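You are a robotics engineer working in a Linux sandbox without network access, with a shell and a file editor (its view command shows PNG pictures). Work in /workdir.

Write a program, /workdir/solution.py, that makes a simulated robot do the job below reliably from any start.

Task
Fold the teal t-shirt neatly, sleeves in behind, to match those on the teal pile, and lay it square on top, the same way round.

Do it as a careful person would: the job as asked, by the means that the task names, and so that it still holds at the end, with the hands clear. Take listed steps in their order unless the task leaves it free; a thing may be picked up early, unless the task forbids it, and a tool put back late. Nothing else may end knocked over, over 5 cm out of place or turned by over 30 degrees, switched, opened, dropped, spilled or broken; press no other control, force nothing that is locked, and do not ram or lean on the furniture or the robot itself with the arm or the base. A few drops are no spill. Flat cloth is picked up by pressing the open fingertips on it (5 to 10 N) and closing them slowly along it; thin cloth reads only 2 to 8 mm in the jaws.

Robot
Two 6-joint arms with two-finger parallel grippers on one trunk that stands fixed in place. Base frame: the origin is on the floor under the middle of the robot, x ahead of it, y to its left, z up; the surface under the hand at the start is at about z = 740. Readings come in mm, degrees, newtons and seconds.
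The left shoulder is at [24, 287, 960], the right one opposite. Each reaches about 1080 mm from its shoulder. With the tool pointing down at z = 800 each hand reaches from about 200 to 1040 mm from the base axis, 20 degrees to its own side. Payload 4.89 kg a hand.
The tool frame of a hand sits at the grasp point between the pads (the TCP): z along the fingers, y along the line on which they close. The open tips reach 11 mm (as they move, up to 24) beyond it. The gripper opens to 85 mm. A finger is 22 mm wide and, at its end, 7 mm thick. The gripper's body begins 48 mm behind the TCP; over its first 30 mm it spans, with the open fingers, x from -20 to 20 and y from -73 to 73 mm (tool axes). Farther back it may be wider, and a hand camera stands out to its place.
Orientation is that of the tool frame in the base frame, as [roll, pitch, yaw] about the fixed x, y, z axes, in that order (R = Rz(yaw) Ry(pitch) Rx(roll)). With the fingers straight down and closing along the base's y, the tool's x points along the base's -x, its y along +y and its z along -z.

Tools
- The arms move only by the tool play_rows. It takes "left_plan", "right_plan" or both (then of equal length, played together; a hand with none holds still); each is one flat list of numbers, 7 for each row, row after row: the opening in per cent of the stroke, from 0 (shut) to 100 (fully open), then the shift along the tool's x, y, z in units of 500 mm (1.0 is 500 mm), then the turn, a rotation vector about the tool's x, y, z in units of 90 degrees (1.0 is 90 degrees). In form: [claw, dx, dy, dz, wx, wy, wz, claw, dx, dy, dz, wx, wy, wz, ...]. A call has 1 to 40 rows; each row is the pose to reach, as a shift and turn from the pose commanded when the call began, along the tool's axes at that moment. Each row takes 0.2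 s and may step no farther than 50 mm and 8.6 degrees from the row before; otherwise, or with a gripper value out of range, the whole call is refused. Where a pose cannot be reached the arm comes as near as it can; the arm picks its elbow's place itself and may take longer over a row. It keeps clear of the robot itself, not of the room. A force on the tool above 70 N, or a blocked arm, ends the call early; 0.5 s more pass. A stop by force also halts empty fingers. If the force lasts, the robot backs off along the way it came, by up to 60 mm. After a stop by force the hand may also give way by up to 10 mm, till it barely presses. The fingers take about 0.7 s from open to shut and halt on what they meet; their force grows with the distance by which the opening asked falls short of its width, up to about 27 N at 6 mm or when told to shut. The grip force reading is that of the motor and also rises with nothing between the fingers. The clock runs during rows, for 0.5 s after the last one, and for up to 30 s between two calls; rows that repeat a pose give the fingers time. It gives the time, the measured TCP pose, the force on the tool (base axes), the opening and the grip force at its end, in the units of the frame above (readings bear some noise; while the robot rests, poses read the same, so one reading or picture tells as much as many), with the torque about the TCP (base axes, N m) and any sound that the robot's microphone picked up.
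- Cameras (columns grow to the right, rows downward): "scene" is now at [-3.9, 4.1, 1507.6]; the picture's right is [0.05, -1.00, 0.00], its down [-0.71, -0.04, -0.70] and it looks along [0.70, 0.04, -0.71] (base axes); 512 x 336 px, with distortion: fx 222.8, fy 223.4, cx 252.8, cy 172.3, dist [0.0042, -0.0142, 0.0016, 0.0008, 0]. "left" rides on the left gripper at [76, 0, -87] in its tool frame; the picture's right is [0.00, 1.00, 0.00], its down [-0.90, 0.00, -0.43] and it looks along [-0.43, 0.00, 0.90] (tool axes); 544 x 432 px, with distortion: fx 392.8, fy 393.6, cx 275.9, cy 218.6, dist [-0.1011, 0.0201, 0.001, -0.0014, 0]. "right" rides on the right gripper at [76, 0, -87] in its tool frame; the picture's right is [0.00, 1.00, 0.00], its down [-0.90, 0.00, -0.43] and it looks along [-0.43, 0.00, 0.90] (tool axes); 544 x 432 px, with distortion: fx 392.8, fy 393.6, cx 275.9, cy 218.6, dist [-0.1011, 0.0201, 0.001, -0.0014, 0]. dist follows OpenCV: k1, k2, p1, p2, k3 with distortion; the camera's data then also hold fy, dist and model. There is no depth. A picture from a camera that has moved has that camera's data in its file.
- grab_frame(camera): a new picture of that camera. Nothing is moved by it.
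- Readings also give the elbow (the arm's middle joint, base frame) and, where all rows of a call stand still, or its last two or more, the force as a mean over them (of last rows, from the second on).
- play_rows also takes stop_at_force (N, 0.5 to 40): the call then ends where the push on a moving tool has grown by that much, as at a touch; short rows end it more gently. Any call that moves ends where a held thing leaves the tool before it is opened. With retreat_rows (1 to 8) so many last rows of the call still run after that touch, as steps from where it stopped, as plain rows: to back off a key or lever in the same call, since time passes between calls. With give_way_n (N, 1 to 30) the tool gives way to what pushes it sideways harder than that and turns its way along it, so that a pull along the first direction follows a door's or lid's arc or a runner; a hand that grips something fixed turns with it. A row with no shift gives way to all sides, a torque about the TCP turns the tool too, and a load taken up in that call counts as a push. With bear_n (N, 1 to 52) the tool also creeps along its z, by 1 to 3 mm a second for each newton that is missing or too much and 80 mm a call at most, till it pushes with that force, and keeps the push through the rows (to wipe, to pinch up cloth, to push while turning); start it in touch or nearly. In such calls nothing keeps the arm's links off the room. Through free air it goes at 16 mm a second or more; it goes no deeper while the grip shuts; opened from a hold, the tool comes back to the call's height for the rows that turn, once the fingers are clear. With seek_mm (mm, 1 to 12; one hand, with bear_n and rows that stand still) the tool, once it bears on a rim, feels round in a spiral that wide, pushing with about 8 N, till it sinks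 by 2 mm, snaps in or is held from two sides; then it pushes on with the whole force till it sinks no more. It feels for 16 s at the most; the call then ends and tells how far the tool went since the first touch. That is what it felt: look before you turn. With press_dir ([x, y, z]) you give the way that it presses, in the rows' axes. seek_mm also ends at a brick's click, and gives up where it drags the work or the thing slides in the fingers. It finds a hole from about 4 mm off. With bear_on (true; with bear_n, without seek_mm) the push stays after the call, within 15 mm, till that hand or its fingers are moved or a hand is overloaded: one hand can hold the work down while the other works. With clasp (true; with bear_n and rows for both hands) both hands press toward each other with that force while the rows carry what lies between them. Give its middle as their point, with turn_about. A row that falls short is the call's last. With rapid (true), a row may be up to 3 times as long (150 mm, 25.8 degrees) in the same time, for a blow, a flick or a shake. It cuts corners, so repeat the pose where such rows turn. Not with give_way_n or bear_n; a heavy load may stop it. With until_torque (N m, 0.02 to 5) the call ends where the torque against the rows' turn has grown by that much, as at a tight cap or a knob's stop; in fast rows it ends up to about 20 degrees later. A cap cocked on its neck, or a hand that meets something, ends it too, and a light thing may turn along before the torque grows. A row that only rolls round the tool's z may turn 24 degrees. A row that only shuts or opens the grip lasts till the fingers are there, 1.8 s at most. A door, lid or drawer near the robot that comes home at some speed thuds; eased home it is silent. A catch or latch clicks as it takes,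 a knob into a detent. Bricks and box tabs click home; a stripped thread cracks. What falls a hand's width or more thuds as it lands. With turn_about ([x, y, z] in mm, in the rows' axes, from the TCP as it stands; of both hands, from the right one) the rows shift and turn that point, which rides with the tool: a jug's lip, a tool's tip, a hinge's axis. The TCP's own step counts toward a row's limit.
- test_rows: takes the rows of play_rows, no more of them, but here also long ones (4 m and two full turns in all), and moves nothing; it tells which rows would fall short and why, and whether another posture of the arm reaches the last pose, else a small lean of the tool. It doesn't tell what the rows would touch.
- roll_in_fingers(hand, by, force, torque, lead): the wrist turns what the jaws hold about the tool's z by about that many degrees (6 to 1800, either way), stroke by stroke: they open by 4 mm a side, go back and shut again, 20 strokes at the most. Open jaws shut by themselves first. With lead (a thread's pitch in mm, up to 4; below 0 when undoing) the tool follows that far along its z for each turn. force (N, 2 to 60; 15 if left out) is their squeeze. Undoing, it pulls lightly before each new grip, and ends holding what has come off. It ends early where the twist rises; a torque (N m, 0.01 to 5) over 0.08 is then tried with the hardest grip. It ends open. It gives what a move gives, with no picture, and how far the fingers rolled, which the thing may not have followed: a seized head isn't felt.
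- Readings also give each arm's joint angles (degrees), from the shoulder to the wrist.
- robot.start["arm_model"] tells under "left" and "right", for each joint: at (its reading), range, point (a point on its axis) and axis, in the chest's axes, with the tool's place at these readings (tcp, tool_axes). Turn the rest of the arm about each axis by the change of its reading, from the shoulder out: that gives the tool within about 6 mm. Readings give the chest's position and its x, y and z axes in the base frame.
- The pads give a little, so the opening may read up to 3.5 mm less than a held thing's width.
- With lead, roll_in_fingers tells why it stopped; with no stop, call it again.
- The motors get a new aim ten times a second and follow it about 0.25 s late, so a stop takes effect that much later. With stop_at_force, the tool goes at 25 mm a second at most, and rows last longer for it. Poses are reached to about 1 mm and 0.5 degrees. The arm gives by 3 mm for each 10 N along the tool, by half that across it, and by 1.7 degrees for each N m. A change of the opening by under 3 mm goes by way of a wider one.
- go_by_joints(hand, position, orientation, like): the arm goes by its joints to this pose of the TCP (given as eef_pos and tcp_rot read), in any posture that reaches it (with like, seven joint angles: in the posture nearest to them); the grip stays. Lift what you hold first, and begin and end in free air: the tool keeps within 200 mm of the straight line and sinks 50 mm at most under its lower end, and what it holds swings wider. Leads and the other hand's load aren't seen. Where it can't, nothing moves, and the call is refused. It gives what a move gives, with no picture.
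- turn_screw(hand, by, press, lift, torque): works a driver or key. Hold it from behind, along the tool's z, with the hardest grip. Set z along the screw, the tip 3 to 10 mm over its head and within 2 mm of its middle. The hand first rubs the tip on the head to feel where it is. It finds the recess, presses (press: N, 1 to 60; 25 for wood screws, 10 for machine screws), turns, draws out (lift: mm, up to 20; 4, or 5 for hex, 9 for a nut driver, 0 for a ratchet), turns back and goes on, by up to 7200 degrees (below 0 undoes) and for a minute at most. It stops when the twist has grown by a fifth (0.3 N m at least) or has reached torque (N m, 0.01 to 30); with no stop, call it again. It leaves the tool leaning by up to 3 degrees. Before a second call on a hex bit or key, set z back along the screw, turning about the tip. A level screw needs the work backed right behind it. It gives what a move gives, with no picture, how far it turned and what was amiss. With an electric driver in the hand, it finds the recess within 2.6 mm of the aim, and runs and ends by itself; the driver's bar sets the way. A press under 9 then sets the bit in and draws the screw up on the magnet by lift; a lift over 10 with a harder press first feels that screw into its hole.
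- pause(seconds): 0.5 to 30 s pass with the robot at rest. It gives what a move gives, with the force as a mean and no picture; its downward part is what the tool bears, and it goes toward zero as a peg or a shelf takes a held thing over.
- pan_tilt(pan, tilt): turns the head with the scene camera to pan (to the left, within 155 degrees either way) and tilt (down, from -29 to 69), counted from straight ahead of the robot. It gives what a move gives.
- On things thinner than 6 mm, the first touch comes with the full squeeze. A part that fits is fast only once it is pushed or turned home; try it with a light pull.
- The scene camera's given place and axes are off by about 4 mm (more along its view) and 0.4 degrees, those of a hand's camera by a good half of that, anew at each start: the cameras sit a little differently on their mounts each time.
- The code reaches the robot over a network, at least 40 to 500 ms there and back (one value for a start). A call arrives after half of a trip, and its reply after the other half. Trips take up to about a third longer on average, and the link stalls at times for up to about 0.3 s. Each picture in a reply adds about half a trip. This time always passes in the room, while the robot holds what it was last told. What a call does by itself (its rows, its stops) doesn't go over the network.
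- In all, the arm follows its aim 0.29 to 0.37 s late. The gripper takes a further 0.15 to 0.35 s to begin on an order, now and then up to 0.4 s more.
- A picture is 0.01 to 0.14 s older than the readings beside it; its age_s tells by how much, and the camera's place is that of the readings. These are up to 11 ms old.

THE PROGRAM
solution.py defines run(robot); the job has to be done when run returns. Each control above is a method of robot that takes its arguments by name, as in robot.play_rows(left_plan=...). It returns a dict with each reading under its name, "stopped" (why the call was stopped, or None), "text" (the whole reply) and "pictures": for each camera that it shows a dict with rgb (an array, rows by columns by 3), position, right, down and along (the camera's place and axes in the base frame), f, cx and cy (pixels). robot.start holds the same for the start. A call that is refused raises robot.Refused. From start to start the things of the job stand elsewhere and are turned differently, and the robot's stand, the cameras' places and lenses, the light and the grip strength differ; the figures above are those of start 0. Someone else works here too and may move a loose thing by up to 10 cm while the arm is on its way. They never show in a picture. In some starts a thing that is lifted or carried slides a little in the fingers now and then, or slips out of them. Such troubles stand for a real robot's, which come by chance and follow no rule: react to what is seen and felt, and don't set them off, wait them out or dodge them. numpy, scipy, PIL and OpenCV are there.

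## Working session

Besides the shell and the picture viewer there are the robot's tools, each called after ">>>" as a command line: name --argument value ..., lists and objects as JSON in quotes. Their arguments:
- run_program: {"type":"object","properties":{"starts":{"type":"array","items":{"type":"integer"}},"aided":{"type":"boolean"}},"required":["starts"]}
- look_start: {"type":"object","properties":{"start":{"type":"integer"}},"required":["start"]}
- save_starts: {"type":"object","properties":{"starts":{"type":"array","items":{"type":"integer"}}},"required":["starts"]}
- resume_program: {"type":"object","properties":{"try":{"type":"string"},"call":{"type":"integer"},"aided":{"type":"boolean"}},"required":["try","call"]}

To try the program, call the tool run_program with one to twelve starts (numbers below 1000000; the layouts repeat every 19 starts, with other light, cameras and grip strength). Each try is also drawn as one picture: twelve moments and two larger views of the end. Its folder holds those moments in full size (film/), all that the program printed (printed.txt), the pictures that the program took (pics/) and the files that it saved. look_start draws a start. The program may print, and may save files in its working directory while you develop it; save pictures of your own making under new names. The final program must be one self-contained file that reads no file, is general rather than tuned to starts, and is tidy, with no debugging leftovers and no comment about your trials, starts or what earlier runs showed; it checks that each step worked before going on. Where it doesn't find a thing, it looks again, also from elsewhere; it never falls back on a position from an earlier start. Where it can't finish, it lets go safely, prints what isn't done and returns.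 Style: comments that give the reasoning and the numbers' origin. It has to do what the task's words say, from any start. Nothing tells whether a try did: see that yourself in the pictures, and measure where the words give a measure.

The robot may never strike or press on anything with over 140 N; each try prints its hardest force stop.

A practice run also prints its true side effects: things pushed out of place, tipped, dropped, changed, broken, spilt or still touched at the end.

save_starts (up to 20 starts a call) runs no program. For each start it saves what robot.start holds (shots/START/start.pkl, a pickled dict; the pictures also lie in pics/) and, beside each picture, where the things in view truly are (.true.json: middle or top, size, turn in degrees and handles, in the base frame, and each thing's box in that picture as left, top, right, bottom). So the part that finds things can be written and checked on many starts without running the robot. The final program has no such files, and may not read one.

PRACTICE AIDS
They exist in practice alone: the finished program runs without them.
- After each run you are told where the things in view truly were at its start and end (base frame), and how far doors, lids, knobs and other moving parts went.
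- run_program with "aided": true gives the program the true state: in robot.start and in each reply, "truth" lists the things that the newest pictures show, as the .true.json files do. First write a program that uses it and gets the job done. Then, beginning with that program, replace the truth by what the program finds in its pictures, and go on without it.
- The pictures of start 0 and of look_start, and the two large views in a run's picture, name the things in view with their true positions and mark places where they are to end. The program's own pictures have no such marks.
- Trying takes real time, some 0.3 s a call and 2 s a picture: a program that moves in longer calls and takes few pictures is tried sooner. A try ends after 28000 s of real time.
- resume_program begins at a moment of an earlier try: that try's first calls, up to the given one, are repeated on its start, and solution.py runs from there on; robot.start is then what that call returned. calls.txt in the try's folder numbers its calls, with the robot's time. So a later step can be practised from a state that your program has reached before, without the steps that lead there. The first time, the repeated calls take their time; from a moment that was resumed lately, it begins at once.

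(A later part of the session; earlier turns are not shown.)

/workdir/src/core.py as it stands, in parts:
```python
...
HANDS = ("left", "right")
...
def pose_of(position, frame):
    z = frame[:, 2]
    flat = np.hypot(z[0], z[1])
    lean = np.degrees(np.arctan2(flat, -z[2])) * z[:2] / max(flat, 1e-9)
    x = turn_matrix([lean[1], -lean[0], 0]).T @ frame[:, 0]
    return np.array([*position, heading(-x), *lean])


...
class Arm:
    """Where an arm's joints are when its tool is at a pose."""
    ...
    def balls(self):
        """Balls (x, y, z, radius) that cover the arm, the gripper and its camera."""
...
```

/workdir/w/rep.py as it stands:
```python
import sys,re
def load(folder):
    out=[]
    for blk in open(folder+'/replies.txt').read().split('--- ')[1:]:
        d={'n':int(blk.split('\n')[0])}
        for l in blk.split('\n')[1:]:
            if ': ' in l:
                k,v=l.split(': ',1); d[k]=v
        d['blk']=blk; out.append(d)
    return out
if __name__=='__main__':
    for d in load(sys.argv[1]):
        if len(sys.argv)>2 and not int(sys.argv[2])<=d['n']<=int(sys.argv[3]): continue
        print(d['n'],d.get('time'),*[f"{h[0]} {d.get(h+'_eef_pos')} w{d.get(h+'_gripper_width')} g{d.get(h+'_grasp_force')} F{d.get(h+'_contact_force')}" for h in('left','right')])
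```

View /workdir/w/a.png

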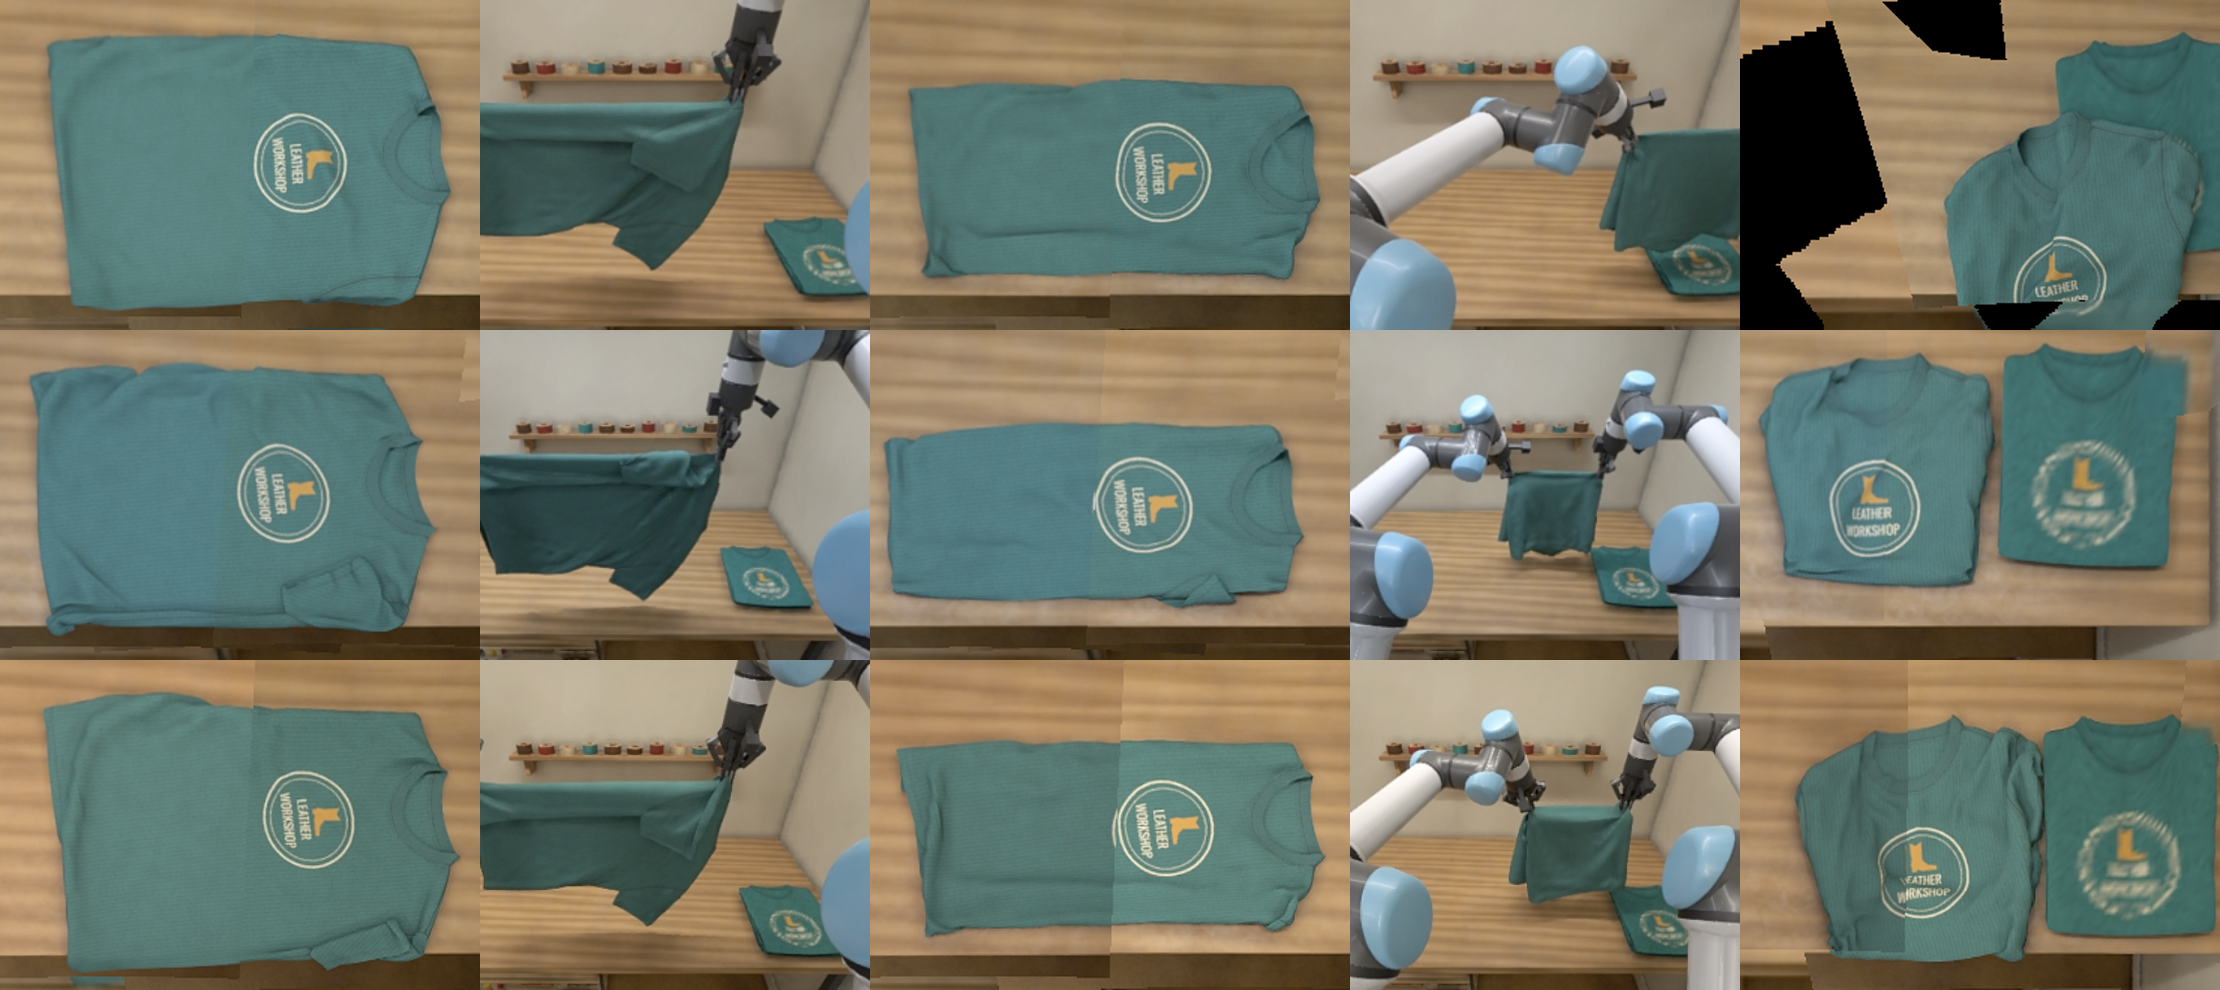

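```bash
cd /workdir; python3 w/rep.py runs/007_start21 1 5 | cut -c1-14,75-200; grep -n -i -e stop runs/007_start21/replies.txt | head -3 | cut -c1-260; grep -m1 'stopped in row 19' runs/007_start17/replies.txt | cut -c1-300; python3 w/rep.py runs/007_start17 17 22 | cut -c1-170
python3 - <<'E'
import sys,re,json; sys.path.insert(0,'/workdir/w')
from rep import load
exec(open('/workdir/src/core.py').read())
np.set_printoptions(precision=0,suppress=True)
for k,py in ((14,-580),(15,-470),(16,-537)):
    for d in load(f'/workdir/runs/007_start{k}'):
        if 'blocked' in d['blk']:
            p=pose_of(json.loads(d['right_eef_pos']),Rot.from_euler('xyz',json.loads(d['right_tcp_rot']),degrees=True).as_matrix())
            B=Arm('right',p).balls(); i=np.argmin(B[:,1]-B[:,3]); print(k,p,'outermost',B[i],'rel pile',round(B[i,1]-B[i,3]-py),d['right_contact_force'])
import pickle,glob
for k in range(12,24):
    L=open(f'/workdir/runs/007_start{k}/log.txt').read()
    R=load(f'/workdir/runs/007_start{k}')
    print(k,[round(float(b['time'])-float(a['time'])) for a,b in zip(R,R[1:]) if min(float(a[h+'_gripper_width'])-float(b[h+'_gripper_width']) for h in HANDS)>25], L.count('again'), L.count('true pile'))
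E
```

```text
1 1.2 l [551.4.4, 1056.5] w85.3 g0.1 F[-0.6, 0.5, -0.3]
2 4.6 l [551.4.0, 772.7] w20.1 g0.0 F[0.0, -0.3, -0.2]
3 7.1 l [551.5.9, 772.6] w20.1 g0.1 F[-0.6, 1.1, -0.1]
4 9.1 l [551.34.5, 920.6] w20.1 g0.0 F[0.0, 1.0, 0.4]
5 11.8 l [668.2, 1259.5] w85.2 g0.0 F[-0.7, 0.0, -0.5]
43:stopped in row 2 (right hand): the force on the tool changed by as much as was asked; the commanded pose now lies on the row's line, as far along as the tool got
152:stopped in row 2 (left hand): the force on the tool changed by as much as was asked; the commanded pose now lies on the row's line, as far along as the tool got
263:stopped in row 4 (right hand): the force on the tool changed by as much as was asked; the commanded pose now lies on the row's line, as far along as the tool got
stopped in row 19 (left hand): the held thing left the tool; the commanded pose is now the measured one
17 41.9 l [640.5, 481.5, 775.7] w49.7 g0.4 F[-0.7, 0.2, 1.0] r [865.0, -35.0, 775.3] w50.2 g0.0 F[0.2, 0.5, 0.4]
18 46.6 l [641.3, 481.2, 769.6] w1.9 g29.8 F[0.4, -0.7, 7.1] r [866.1, -34.7, 766.0] w3.6 g34.4 F[0.2, 1.1, 5.9]
19 50.8 l [810.8, 466.0, 1373.3] w0.9 g27.5 F[0.2, -0.5, -1.0] r [809.7, -72.6, 1370.6] w3.6 g34.9 F[0.4, 0.3, -1.6]
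20 54.3 l [811.5, 523.4, 1373.4] w0.9 g27.7 F[0.2, -2.0, -1.5] r [809.1, -130.8, 1370.7] w3.6 g34.7 F[-0.6, 2.6, -1.5]
21 None l None wNone gNone FNone r None wNone gNone FNone
22 58.9 l [764.5, 523.2, 948.4] w0.0 g17.9 F[-0.7, -0.4, 0.6] r [768.9, -120.9, 946.8] w3.6 g35.1 F[0.7, -0.1, 0.3]
14 [ 915. -674.  826.    5.    6.   -2.] outermost [ 735. -758. 1055.   44.] rel pile -222 [-1.0, 2.0, -0.1]
14 [ 916. -674.  836.    5.    6.   -2.] outermost [ 736. -758. 1066.   44.] rel pile -222 [-0.2, 0.3, -0.8]
15 [ 909. -548.  830.   -2.    0.    0.] outermost [ 768. -661. 1072.   44.] rel pile -235 [-0.4, 1.1, -1.3]
15 [ 908. -550.  898.   -2.    2.   -0.] outermost [ 758. -660. 1136.   44.] rel pile -234 [0.5, 0.3, -0.3]
16 [ 775. -619.  833.    0.    0.   -0.] outermost [ 620. -709. 1075.   44.] rel pile -216 [0.7, 0.7, 0.0]
16 [ 776. -616.  884.    0.    0.    0.] outermost [ 621. -708. 1127.   44.] rel pile -215 [-0.6, 0.7, -0.3]Traceback (most recent call last):
  File "<stdin>", line 14, in <module>
  File "<stdin>", line 14, in <genexpr>
KeyError: 'left_gripper_width'
```

```bash
cd /workdir; python3 - <<'E'
import pickle,numpy as np,cv2
exec(open('src/core.py').read())
ims=[]
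for k in (12,15,16,19,20,23):
    pics,tr=pickle.load(open(f'runs/007_start{k}/d005_look.pkl','rb'))
    ims.append(pics[1]['rgb'][::-1,::-1][60:,120:])
cv2.imwrite('w/a.png',np.vstack([np.hstack(ims[:3]),np.hstack(ims[3:])])[:,:,::-1])
E
```

```text
(no output)
```

View /workdir/w/a.png

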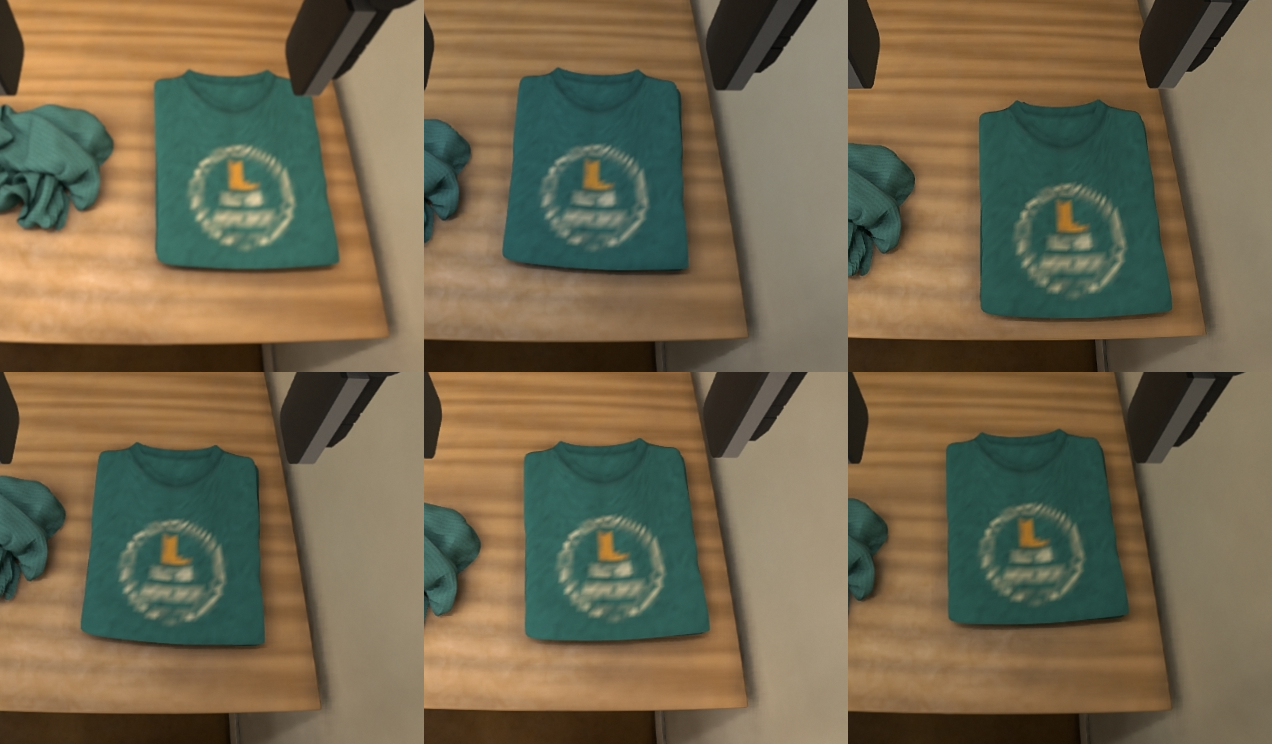

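```bash
cd /workdir; ls; wc -l src/*.py w/*.py; cat build.sh; cat src/core.py
```

```text
build.sh
pics
runs
shots
solution.py
src
start0
w
   80 src/base0.py
  404 src/core.py
   18 src/e1.py
   29 src/e2.py
  134 src/e3.py
   29 src/geo.py
  399 src/job.py
   41 src/log.py
  159 src/see.py
  326 w/core_old.py
   41 w/dry.py
   26 w/fake.py
   33 w/k.py
   14 w/rep.py
   20 w/sheet.py
   10 w/t.py
    7 w/tr.py
 1770 total
#!/bin/bash
cd /workdir/src; cat core.py see.py log.py "$@" > ../solution.py; python3 -c "import ast;ast.parse(open('/workdir/solution.py').read())"
import itertools

import numpy as np
import cv2
from scipy import ndimage, optimize
from scipy.spatial.transform import Rotation as Rot

HANDS = ("left", "right")
SIDE = {"left": 1.0, "right": -1.0}
OTHER = {"left": "right", "right": "left"}
TABLE = 740.0


class Setback(Exception):
    """A step did not work; the job looks again and goes on from what it sees."""


def unit(v):
    v = np.asarray(v, float)
    return v / np.linalg.norm(v)


def heading(v):
    return float(np.degrees(np.arctan2(v[1], v[0])))


def along(deg):
    return np.array([np.cos(np.radians(deg)), np.sin(np.radians(deg))])


def wrap(deg, period=360.0):
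    return (deg + period / 2) % period - period / 2


# ---------------------------------------------------------------- arm geometry
def turn_matrix(degrees):
    return cv2.Rodrigues(np.radians(np.asarray(degrees, float)))[0]


def axes(pose):
    """The tool's x, y and z, as columns."""
    return turn_matrix([pose[5], -pose[4], 0]) @ turn_matrix([0, 0, pose[3]]) * [-1, 1, -1]


def pose_of(position, frame):
    z = frame[:, 2]
    flat = np.hypot(z[0], z[1])
    lean = np.degrees(np.arctan2(flat, -z[2])) * z[:2] / max(flat, 1e-9)
    x = turn_matrix([lean[1], -lean[0], 0]).T @ frame[:, 0]
    return np.array([*position, heading(-x), *lean])


def turn_between(a, b):
    """The rotation vector (radians, in a's axes) that takes frame a to frame b."""
    return Rot.from_matrix(a.T @ b).as_rotvec()


def base(hand):
    return np.array([60.0, 420.0 * SIDE[hand], 960.0])


def cross(a, b):
    return np.array([a[1] * b[2] - a[2] * b[1], a[2] * b[0] - a[0] * b[2], a[0] * b[1] - a[1] * b[0]])


class Arm:
    """Where an arm's joints are when its tool is at a pose."""

    def __init__(self, hand, pose):
        frame = axes(pose)
        self.x, self.z = frame[:, 0], frame[:, 2]
        self.tcp, self.root = np.asarray(pose[:3], float), base(hand)
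        self.centre = self.tcp - 242 * self.z
        rel = self.centre - self.root
        pan = np.arctan2(rel[1], rel[0]) + SIDE[hand] * np.arcsin(min(1.0, 134.5 / np.hypot(rel[0], rel[1])))
        self.pan = np.degrees(pan)
        self.ahead = np.array([np.cos(pan), np.sin(pan), 0])
        normal = np.array([-np.sin(pan), np.cos(pan), 0])
        self.inward = -SIDE[hand] * normal
        self.link = unit(cross(self.z, normal))
        self.wrist = self.centre - 100 * self.link - 134.5 * self.inward
        self.span = np.linalg.norm(self.wrist - self.root)
        self.roll = np.degrees(np.arctan2(self.x @ cross(self.z, self.link), -self.x @ self.link))

    def balls(self):
        """Balls (x, y, z, radius) that cover the arm, the gripper and its camera."""
        rel, side, z, tcp = self.wrist - self.root, self.inward, self.z, self.tcp
        rise = np.arctan2(rel[2], rel @ self.ahead)
        rise += np.arccos(np.clip((self.span ** 2 + 425 ** 2 - 392 ** 2) / (2 * 425 * self.span), -1, 1))
        elbow = self.root + 425 * (np.cos(rise) * self.ahead + [0, 0, np.sin(rise)])
        bend = self.wrist + 134.5 * side
        links = [(self.root + 138 * side, elbow + 138 * side, 58), (elbow, elbow + 138 * side, 62),
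                 (elbow, self.wrist, 45), (self.wrist - 15 * side, bend, 44),
                 (bend - 15 * self.link, self.centre, 44), (self.centre - 15 * z, tcp - 95 * z, 44),
                 (tcp - 60 * z, tcp - 50 * z, 48), (tcp - 20 * z, tcp, 18),
                 (tcp - 95 * z, tcp + 76 * self.x - 87 * z, 20)]
        return np.vstack([np.linspace([*a, r], [*b, r], 2 + int(np.linalg.norm(b - a) // 35)) for a, b, r in links])


def gap_between(balls_a, balls_b):
    apart = np.linalg.norm(balls_a[:, None, :3] - balls_b[None, :, :3], axis=2)
    return float((apart - balls_a[:, None, 3] - balls_b[None, :, 3]).min())


SPAN = 798.0


def gap_of(poses):
    return gap_between(*(Arm(h, poses[h]).balls() for h in HANDS))


def bearing(hand, point):
    return heading(np.asarray(point[:2]) - base(hand)[:2])


TIP = 20.0


def tip_of(pose):
    return np.asarray(pose[:3], float) + TIP * axes(pose)[:, 2]


def pose_at(tip, yaw, lean):
    pose = np.array([*tip, yaw, *lean], float)
    pose[:3] -= TIP * axes(pose)[:, 2]
    return pose


def carry_pose(hand, tip, yaw, most=96.0, least=0.0):
    """The pose with the fingertips at this point, leaning outward no more than the reach asks for; or None."""
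    out = along(bearing(hand, tip))
    spans = []
    for lean in np.arange(least, most + 1, 3.0):
        pose = pose_at(tip, yaw, lean * out)
        spans.append((Arm(hand, pose).span, pose))
        if spans[-1][0] <= SPAN - 12:
            return pose
    span, pose = min(spans, key=lambda s: s[0])
    return pose if span <= SPAN else None


def nearest_pose(hand, tip, yaw, most=96.0, least=0.0):
    """The same, but drawn in toward the arm's base where the point is out of reach."""
    inward = np.array([*-along(bearing(hand, tip)), 0])
    for back in np.arange(0.0, 600.0, 8.0):
        pose = carry_pose(hand, np.asarray(tip) + back * inward, yaw, most, least)
        if pose is not None:
            return pose
    raise Setback("a place is out of reach")


def tip_depth(opening):
    """How far the tips reach beyond the TCP at this opening (mm)."""
    return 24.0 - 13.0 * (opening / 85.0) ** 2.3


def pinch_poses(hand, xy, closing, opening, floor=TABLE, slack=90, turn=0.0):
    """Poses with both tips on the floor at xy, closing near the heading `closing`; best first."""
    found = []
    for off in sorted(np.arange(-slack, slack + 1, 10), key=abs):
        first = bearing(hand, xy) + wrap(closing + off - 90 - bearing(hand, xy), 180)
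        for yaw in (first, first - 180 * np.sign(first - bearing(hand, xy))):
            out = along(first)
            for lean in np.arange(0.0, 41.0 if yaw == first else 61.0, 4.0):
                s, c = np.sin(np.radians(lean)), np.cos(np.radians(lean))
                depth = tip_depth(opening)
                pose = np.array([*(np.asarray(xy) - out * (depth * s - 11 * c * min(1, lean / 12))),
                                 floor + depth * c + 11 * s, yaw, *(lean * out)])
                arm = Arm(hand, pose)
                if arm.span <= SPAN and abs(arm.roll) < 160:
                    later = abs(arm.roll + turn)
                    found.append((abs(off) + 0.6 * lean + 0.15 * later + 2 * max(0, later - 115), pose))
                    break
        if found and abs(off) > min(f[0] for f in found) + 20:
            break
    return sorted(found, key=lambda f: f[0])


def backed(pose, by):
    out = np.array(pose, float)
    out[:3] -= by * axes(pose)[:, 2]
    return out


# ---------------------------------------------------------------- motion
class Arms:
    def __init__(self, robot):
        self.robot = robot
        self.now = dict(robot.start)
        self.blue = {}
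        self.opening = {h: float(self.now[h + "_gripper_width"]) for h in HANDS}
        self.opening = {h: (0.0 if w < 15 else min(w, 85.0)) for h, w in self.opening.items()}

    def note(self, reply):
        self.now.update(reply)
        LOG.reply(reply)
        return reply

    def pose(self, hand):
        rotation = Rot.from_euler("xyz", self.now[hand + "_tcp_rot"], degrees=True)
        pose = pose_of(self.now[hand + "_eef_pos"], rotation.as_matrix())
        arm = Arm(hand, pose)
        about = arm.pan + arm.roll
        pose[3] = about + wrap(pose[3] - about)
        return pose

    def width(self, hand):
        return float(self.now[hand + "_gripper_width"])

    def force(self, hand):
        return np.array(self.now[hand + "_contact_force"], float)

    def play(self, rows, **options):
        """rows: hand -> list of (pose, opening)."""
        count = len(next(iter(rows.values())))
        for first in range(0, count, 40):
            plans = {}
            for hand, path in rows.items():
                here = self.pose(hand)
                frame = axes(here)
                plan = []
                for pose, opening in path[first:first + 40]:
                    plan += [opening / 0.85, *((pose[:3] - here[:3]) @ frame / 500),
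                             *(turn_between(frame, axes(pose)) / (np.pi / 2))]
                    self.opening[hand] = opening
                plans[hand + "_plan"] = [float(min(v, 100.0)) for v in plan]
            reply = self.note(self.robot.play_rows(**plans, **options))
            if reply["stopped"]:
                break
        return reply

    def tip(self, hand):
        return tip_of(self.pose(hand))

    def grip_force(self, hand):
        return float(self.now[hand + "_grasp_force"])

    def plan(self, hands=HANDS):
        return Plan(self, hands)

    def picture(self, camera):
        pic = dict(self.note(self.robot.grab_frame(camera=camera))["pictures"][camera])
        pic["rgb"] = np.ascontiguousarray(pic["rgb"], "u1")
        pic["free"] = unhidden(camera, pic, {h: self.pose(h) for h in HANDS}, self.now.get(camera + "_gripper_width"))
        green, blue = hues(pic["rgb"])
        sure = (green > 0.13) & (pic["free"] > 0)
        if camera not in self.blue and sure.sum() > 500:
            self.blue[camera] = float(np.median(blue[sure]))
        pic["teal"] = (green > 0.05) & (blue < self.blue.get(camera, 0.0) + 0.045)
        return pic


class Plan:
    """Rows for one or both hands, put together leg by leg and then played."""

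    def __init__(self, arms, hands):
        self.arms = arms
        self.at = {h: arms.pose(h) for h in hands}
        self.opening = {h: arms.opening[h] for h in hands}
        self.rows = {h: [] for h in hands}

    def wait(self, rows):
        for hand in self.rows:
            self.rows[hand] += [(self.at[hand], self.opening[hand])] * rows
        return self

    def grip(self, opening, hands=HANDS):
        """The opening for the rows that follow."""
        self.opening.update({h: opening for h in hands if h in self.rows})
        return self

    def to(self, *stations, step=46.0, ease=0):
        """Pass stations (hand -> pose) together; `ease` rows at each end gather and lose speed."""
        ways = {}
        for hand, pose in self.at.items():
            way = [pose]
            for station in stations:
                way.append(np.asarray(station.get(hand, way[-1]), float))
            ways[hand] = np.array(way)
        cost = np.full(len(stations), 1e-6)
        for way in ways.values():
            for k in range(len(stations)):
                frames = [axes(p) for p in np.linspace(way[k], way[k + 1], 7)]
                spin = 6 * max(np.degrees(np.linalg.norm(turn_between(a, b))) for a, b in zip(frames, frames[1:]))
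                cost[k] = max(cost[k], np.linalg.norm(way[k + 1, :3] - way[k, :3]) / step, spin / 8.0)
        marks = np.r_[0, np.cumsum(cost)]
        count = int(np.ceil(marks[-1])) + ease
        speed = np.minimum(1, np.minimum(np.arange(1, count + 1), np.arange(count, 0, -1)) / (ease + 1))
        times = np.cumsum(speed) * marks[-1] / speed.sum()
        for hand, way in ways.items():
            poses = np.array([np.interp(times, marks, way[:, i]) for i in range(6)]).T
            for pose in poses:
                arm = Arm(hand, pose)
                pose[:3] -= max(0.0, arm.span - SPAN - 8) * unit(arm.wrist - arm.root)
            self.rows[hand] += [(p, self.opening[hand]) for p in poses]
            self.at[hand] = way[-1]
        return self

    def back(self, by, hands=HANDS, **how):
        return self.to({h: backed(p, by) for h, p in self.at.items() if h in hands}, **how)

    def play(self, **options):
        reply = self.arms.play(self.rows, **options)
        if "stop_at_force" in options or "bear_n" in options:
            return reply
        if reply["stopped"]:
            raise Setback("a move was stopped: " + reply["stopped"][:120])
        for hand, pose in self.at.items():
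            if np.linalg.norm(self.arms.pose(hand)[:3] - pose[:3]) > 25:
                LOG.say("SHORT", hand, pose, self.arms.pose(hand), [l for l in reply["text"].split("\n") if "reach" in l or "short" in l])
                raise Setback("the %s hand fell short" % hand)
        return reply


# ---------------------------------------------------------------- pictures
CELL = 2.5
MAP_X, MAP_Y = (450.0, 1350.0), (-850.0, 1000.0)
GRID = np.stack(np.meshgrid(np.arange(MAP_X[1], MAP_X[0], -CELL), np.arange(MAP_Y[1], MAP_Y[0], -CELL),
                            indexing="ij"), -1)


def to_xy(col_row):
    col_row = np.asarray(col_row, float)
    return np.stack([MAP_X[1] - CELL * col_row[..., 1], MAP_Y[1] - CELL * col_row[..., 0]], -1)


def to_cell(xy):
    xy = np.asarray(xy, float)
    return np.stack([(MAP_Y[1] - xy[..., 1]) / CELL, (MAP_X[1] - xy[..., 0]) / CELL], -1)


def project(pic, points):
    rel = np.asarray(points, float) - pic["position"]
    depth = rel @ np.asarray(pic["along"])
    safe = np.maximum(depth, 1.0)
    x, y = rel @ np.asarray(pic["right"]) / safe, rel @ np.asarray(pic["down"]) / safe
    k1, k2, p1, p2, k3 = pic.get("dist", np.zeros(5))
    r2 = x * x + y * y
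    gain = 1 + r2 * (k1 + r2 * (k2 + r2 * k3))
    u = pic["cx"] + pic["f"] * (x * gain + 2 * p1 * x * y + p2 * (r2 + 2 * x * x))
    v = pic["cy"] + pic.get("fy", pic["f"]) * (y * gain + p1 * (r2 + 2 * y * y) + 2 * p2 * x * y)
    behind = (depth <= 1) | (r2 > 2.5)
    return np.where(behind, -999, u).astype("f4"), np.where(behind, -999, v).astype("f4")


def hues(rgb):
    """Green against red and blue against green, each free of brightness."""
    rgb = cv2.GaussianBlur(np.asarray(rgb, "f4"), (0, 0), 0.7)
    r, g, b = rgb[..., 0], rgb[..., 1], rgb[..., 2]
    return (g - r) / (g + r + 12), (b - g) / (b + g + 12)


def unhidden(camera, pic, poses, opening):
    """The part of a picture that shows neither an arm nor the camera's own fingers."""
    free = np.ones(pic["rgb"].shape[:2], "u1")
    free[[0, 1, -2, -1]] = 0
    free[:, [0, 1, -2, -1]] = 0
    for hand in HANDS:
        if hand == camera:
            shift = (85 - opening) * 1.7
            finger = np.array([(0, 355), (85, 262), (148 + shift, 255), (152 + shift, 325), (112 + shift, 432), (0, 432)])
            finger[1, 0] += shift
            cv2.fillPoly(free, [finger.astype("i4"), (finger * [-1, 1] + [550, 0]).astype("i4")], 0)
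            continue
        balls = Arm(hand, poses[hand]).balls()
        for ball in balls:
            ray = ball[:3] - pic["position"]
            if ray @ pic["along"] < 0.3 * np.linalg.norm(ray):
                continue
            across = unit(cross(ray, pic["right"]))
            rim = along(np.arange(0, 360, 30.0)).T @ np.array([across, unit(cross(ray, across))])
            u, v = project(pic, ball[:3] + rim * (ball[3] * 1.15 + 8))
            if (u > -999).sum() > 2:
                cv2.fillConvexPoly(free, cv2.convexHull(np.c_[u, v][u > -999].astype("i4")), 0)
    return free


def from_above(pics, height):
    """Merge pictures into one top view of the plane at this height: colours, teal cells, cells seen."""
    points = np.dstack([GRID, np.full(GRID.shape[:2], height)]).astype("f4")
    view, best = np.zeros((*GRID.shape[:2], 3), "u1"), np.zeros(GRID.shape[:2])
    cloth = np.zeros(GRID.shape[:2], bool)
    for pic in pics:
        u, v = project(pic, points)
        rel = pic["position"] - points
        worth = pic["f"] * rel[..., 2] / np.sum(rel ** 2, -1) * cv2.remap(pic["free"], u, v, cv2.INTER_NEAREST)
        better = worth > best
        view[better] = cv2.remap(pic["rgb"], u, v, cv2.INTER_LINEAR)[better]
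        cloth[better] = cv2.remap(pic["teal"] * np.uint8(255), u, v, cv2.INTER_LINEAR)[better] > 127
        best[better] = worth[better]
    return view, cloth, best > 0


def outline(mask):
    contours = cv2.findContours(mask.astype("u1"), cv2.RETR_EXTERNAL, cv2.CHAIN_APPROX_NONE)[0]
    return to_xy(max(contours, key=cv2.contourArea)[:, 0])


def blobs(mask, least_area):
    mask = cv2.morphologyEx(mask.astype("u1"), cv2.MORPH_OPEN, np.ones((3, 3), "u1"))
    mask = ndimage.binary_fill_holes(cv2.morphologyEx(mask, cv2.MORPH_CLOSE, np.ones((3, 3), "u1")))
    labels, count = ndimage.label(mask)
    found = [labels == k for k in range(1, count + 1) if (labels == k).sum() * CELL ** 2 > least_area]
    return sorted(found, key=lambda m: -m.sum())
```

```bash
cd /workdir; cat src/see.py; cat src/log.py
```

```text
def ring_kernel(inner, outer, cell):
    radius = cell * np.hypot(*np.mgrid[-45:46, -45:46])
    ring = (radius >= inner) & (radius <= outer)
    return (ring / ring.sum()).astype("f4")


def ink_of(view, cloth):
    """How much each cell inside the cloth's outline is paler than teal (0 to 1)."""
    body = ndimage.binary_fill_holes(cv2.morphologyEx(cloth.astype("u1"), cv2.MORPH_CLOSE, np.ones((5, 5), "u1")))
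    body = cv2.erode(body.astype("u1"), np.ones((5, 5), "u1"))
    return (np.clip((0.14 - hues(view)[0]) / 0.12, 0, 1) * body).astype("f4")


def print_scores(view, cloth, cell=CELL):
    """For each cell, how well the print's pale ring fits round it."""
    ink = ink_of(view, cloth)
    return cv2.filter2D(ink, -1, ring_kernel(68, 84, cell) - ring_kernel(92, 106, cell),
                        borderType=cv2.BORDER_CONSTANT)


def peak(scores):
    """The highest score and its place (column, row), between cells."""
    row, col = np.unravel_index(np.argmax(scores), scores.shape)
    rows, cols = np.mgrid[:scores.shape[0], :scores.shape[1]]
    weight = np.maximum(scores - 0.75 * scores[row, col], 0) * (np.hypot(rows - row, cols - col) < 8) + 1e-12
    return float(scores[row, col]), np.array([(cols * weight).sum(), (rows * weight).sum()]) / weight.sum()


def sample(image, points):
    cells = to_cell(points)
    return ndimage.map_coordinates(np.asarray(image, "f4"), [cells[..., 1], cells[..., 0]], order=1)


class Frame:
    """A place and a heading on the table: u points to the collar, v to the left of that."""

    def __init__(self, origin, yaw):
        self.origin, self.yaw = np.asarray(origin, float), float(yaw)
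        self.basis = np.array([along(yaw), along(yaw + 90)])

    def at(self, u, v):
        return self.origin + np.stack(np.broadcast_arrays(u, v), -1) @ self.basis

    def of(self, points):
        return (np.asarray(points) - self.origin) @ self.basis.T


def find_pile(view, cloth, where):
    """The top shirt of the pile: its print gives the place, its three straight edges the exact pose."""
    score, cell = peak(print_scores(view, cloth) * where)
    if score < 0.15:
        return None
    middle = to_xy(cell)
    solid = cv2.GaussianBlur(ndimage.binary_fill_holes(cloth).astype("f4"), (0, 0), 1.5)
    down, over = np.linspace(-160, 90, 14), np.linspace(-110, 110, 10)

    def misfit(guess):
        frame = Frame(guess[:2], guess[2])
        total = 0
        for gap, sign in ((-5, -1), (5, 1)):
            rim = np.vstack([frame.at(down, 136 + gap), frame.at(down, -136 - gap), frame.at(-182 - gap, over)])
            total += sign * sample(solid, rim).mean()
        return total + 2e-4 * np.sum((frame.at(-PRINT_BACK, 0) - middle) ** 2)

    first = min((np.r_[middle + PRINT_BACK * along(yaw), yaw] for yaw in range(-44, 45, 2)), key=misfit)
    best = optimize.minimize(misfit, first, method="Nelder-Mead",
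                             options={"initial_simplex": first + np.vstack([np.zeros(3), np.diag([4, 4, 1.5])]), "xatol": 0.2})
    return Frame(best.x[:2], best.x[2]) if best.fun < -0.25 else None


PRINT_BACK = 68.0


def corners(mask):
    """The outline's sharp outward corners, each with the straight edge that leaves it on either side."""
    rim = outline(mask)
    poly = cv2.approxPolyDP(rim.astype("f4")[:, None], 13.0, True)[:, 0].astype(float)
    if np.sum(poly[:, 0] * np.roll(poly[:, 1], -1) - poly[:, 1] * np.roll(poly[:, 0], -1)) < 0:
        rim = rim[::-1]
    found = []
    for point in poly:
        ring = np.roll(rim, -np.argmin(np.linalg.norm(rim - point, axis=1)), axis=0)
        legs, edges = [], []
        for sense, way in ((-1, ring[::-1]), (1, ring)):
            far = np.linalg.norm(way - point, axis=1)
            legs.append(unit(way[np.argmax(far > 80)] - point) if far.max() > 80 else np.ones(2))
            last = 1
            for end in range(20, len(way) // 2, 3):
                chord = unit(way[end] - point)
                if np.abs((way[:end] - point) @ [-chord[1], chord[0]]).max() > 14 + 0.03 * far[end]:
                    break
                last = end if far[end] > far[last] else last
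            beyond = way[(last + 40) % len(way)] - way[last]
            edges.append({"length": far[last], "end": way[last],
                          "bend": sense * wrap(heading(beyond) - heading(way[last] - point))})
        angle = (heading(legs[0]) - heading(legs[1])) % 360
        if 35 < angle < 118:
            found.append({"at": point, "out": -unit(legs[0] + legs[1]), "angle": angle, "edges": edges,
                          "run": min(e["length"] for e in edges)})
    return sorted(found, key=lambda c: -c["run"])


def tip_near(mask, point, inset):
    """A place `inset` inside the cloth's tip next to this point, and the way that the tip points."""
    cells = GRID[mask]
    near = cells[np.linalg.norm(cells - point, axis=1) < 90]
    out = unit(point - near.mean(0))
    reach = near @ out
    return near[reach > reach.max() - 8].mean(0) - out * (inset - 4), out


def hem_pair(mask):
    """Both hem corners: a square corner whose edge is as long as the hem and ends in an outward turn."""
    for corner in corners(mask):
        for edge in corner["edges"]:
            if corner["run"] > 200 and corner["angle"] > 70 and 405 < edge["length"] < 500 and edge["bend"] > 55:
                return corner["at"], edge["end"]
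    return None


def fit_line(u, v):
    """v as a straight function of u, unswayed by a few stray points; and the typical miss."""
    keep = np.ones(len(u), bool)
    for _ in range(4):
        line = np.polyfit(u[keep], v[keep], 1)
        miss = np.abs(np.polyval(line, u) - v)
        keep = miss <= max(3.0, np.percentile(miss, 70))
    return line, float(np.percentile(miss, 85))


def edge_from(mask, start, direction, most=700):
    """How far the cloth goes on from `start` in a direction."""
    steps = np.arange(0.0, most)
    return float(steps[np.argmax(sample(mask, start + steps[:, None] * direction) < 0.5)])


def long_shape(view, mask):
    """The shirt as it lies print up: a frame at the print along its side edges, its length and its width."""
    score, cell = peak(print_scores(view, mask))
    if score < 0.15:
        return None
    middle, cells = to_xy(cell), GRID[mask]
    yaw = max(np.arange(0, 360, 3), key=lambda a: (middle - cells[::7]).dot(along(a)).clip(100).mean())
    frame = Frame(middle, yaw)
    for _ in range(3):
        hem = np.median([edge_from(mask, frame.at(0, v), -frame.basis[0]) for v in (-90, 0, 90)])
        if hem < 330:
            return None
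        u = np.linspace(-hem + 45, -110, 16)
        sides = [fit_line(u, np.array([s * edge_from(mask, frame.at(q, 0), s * frame.basis[1]) for q in u]))
                 for s in (1, -1)]
        slope = (sides[0][0][0] + sides[1][0][0]) / 2
        frame = Frame(middle, frame.yaw + np.degrees(np.arctan(slope)))
    top = np.percentile(frame.of(cells)[:, 0], 99.8)
    left, right = (np.polyval(line, -250) for line, _ in sides)
    return {"frame": frame, "top": top, "hem": hem, "left": left, "right": right, "width": left - right,
            "rough": max(miss for _, miss in sides), "taper": sides[0][0][0] - sides[1][0][0]}
import os, time, pickle, json
class Log:
    def __init__(self):
        self.f = None; self.t0 = time.time(); self.n = 0; self.calls = 0; self.truth = None; self.piles = {}; self.t = 0
    def say(self, *a):
        if self.f is None: self.f = open("log.txt", "w")
        np.set_printoptions(precision=1, suppress=True, linewidth=200)
        print(f"[{self.calls} t={self.t:.0f} r={time.time()-self.t0:.0f}]", *a, file=self.f, flush=True)
    def reply(self, r):
        self.calls += 1; self.t = r.get("time", self.t)
        for t in r.get("truth") or []:
            if t["name"] == "teal t-shirt": self.truth = t
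            else:
                key = t["centre"][2] > 760; val = (t["centre"], t["yaw"])
                if self.piles.get(key) != val: self.piles[key] = val; self.say("   true pile", val)
        with open("replies.txt", "a") as f:
            f.write(f"--- {self.calls}\n" + "\n".join(l for l in r["text"].split("\n") if not any(k in l for k in ("elbow", "chest", "head pan", "allow", "wrist_torque"))) + "\n")
        if r.get("stopped"): self.say("stopped:", r["stopped"][:110])
    def true(self):
        t = self.truth
        if t: self.say("   true", t["own_corners"], "neck", t["neck"], "open", t["lies_open"], "top", t["top_z"], "box", t["corners"])
    def image(self, tag, rgb, marks=(), lines=()):
        im = np.ascontiguousarray(rgb[:, :, ::-1]).copy()
        for l in lines: cv2.polylines(im, [to_cell(l).round().astype("i4")], True, (255, 255, 255), 1)
        for m in marks: cv2.circle(im, tuple(int(v) for v in to_cell(np.array(m[:2]))), 4, (0, 0, 255), 1)
        if self.truth and im.shape[:2] == GRID.shape[:2]:
            for m, c in zip(self.truth["own_corners"] + [self.truth["neck"]], "HhSsN"):
                cv2.putText(im, c, tuple(int(v) for v in to_cell(np.array(m[:2])) + [-4, 4]), 0, .4, (0, 255, 255), 1)
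        self.n += 1
        cv2.imwrite(f"v{self.n:02d}_{tag}.png", im)
    def keep(self, tag, obj):
        pickle.dump((obj, self.truth), open(f"d{self.calls:03d}_{tag}.pkl", "wb"))
LOG = Log()
def START(): return int(os.getcwd().split("start")[-1].split("_")[0])

def run(robot):
    try: main(robot)
    except Exception:
        import traceback
        LOG.say(traceback.format_exc()); print("EXC", traceback.format_exc().splitlines()[-1][:80])
    LOG.say("end")
```

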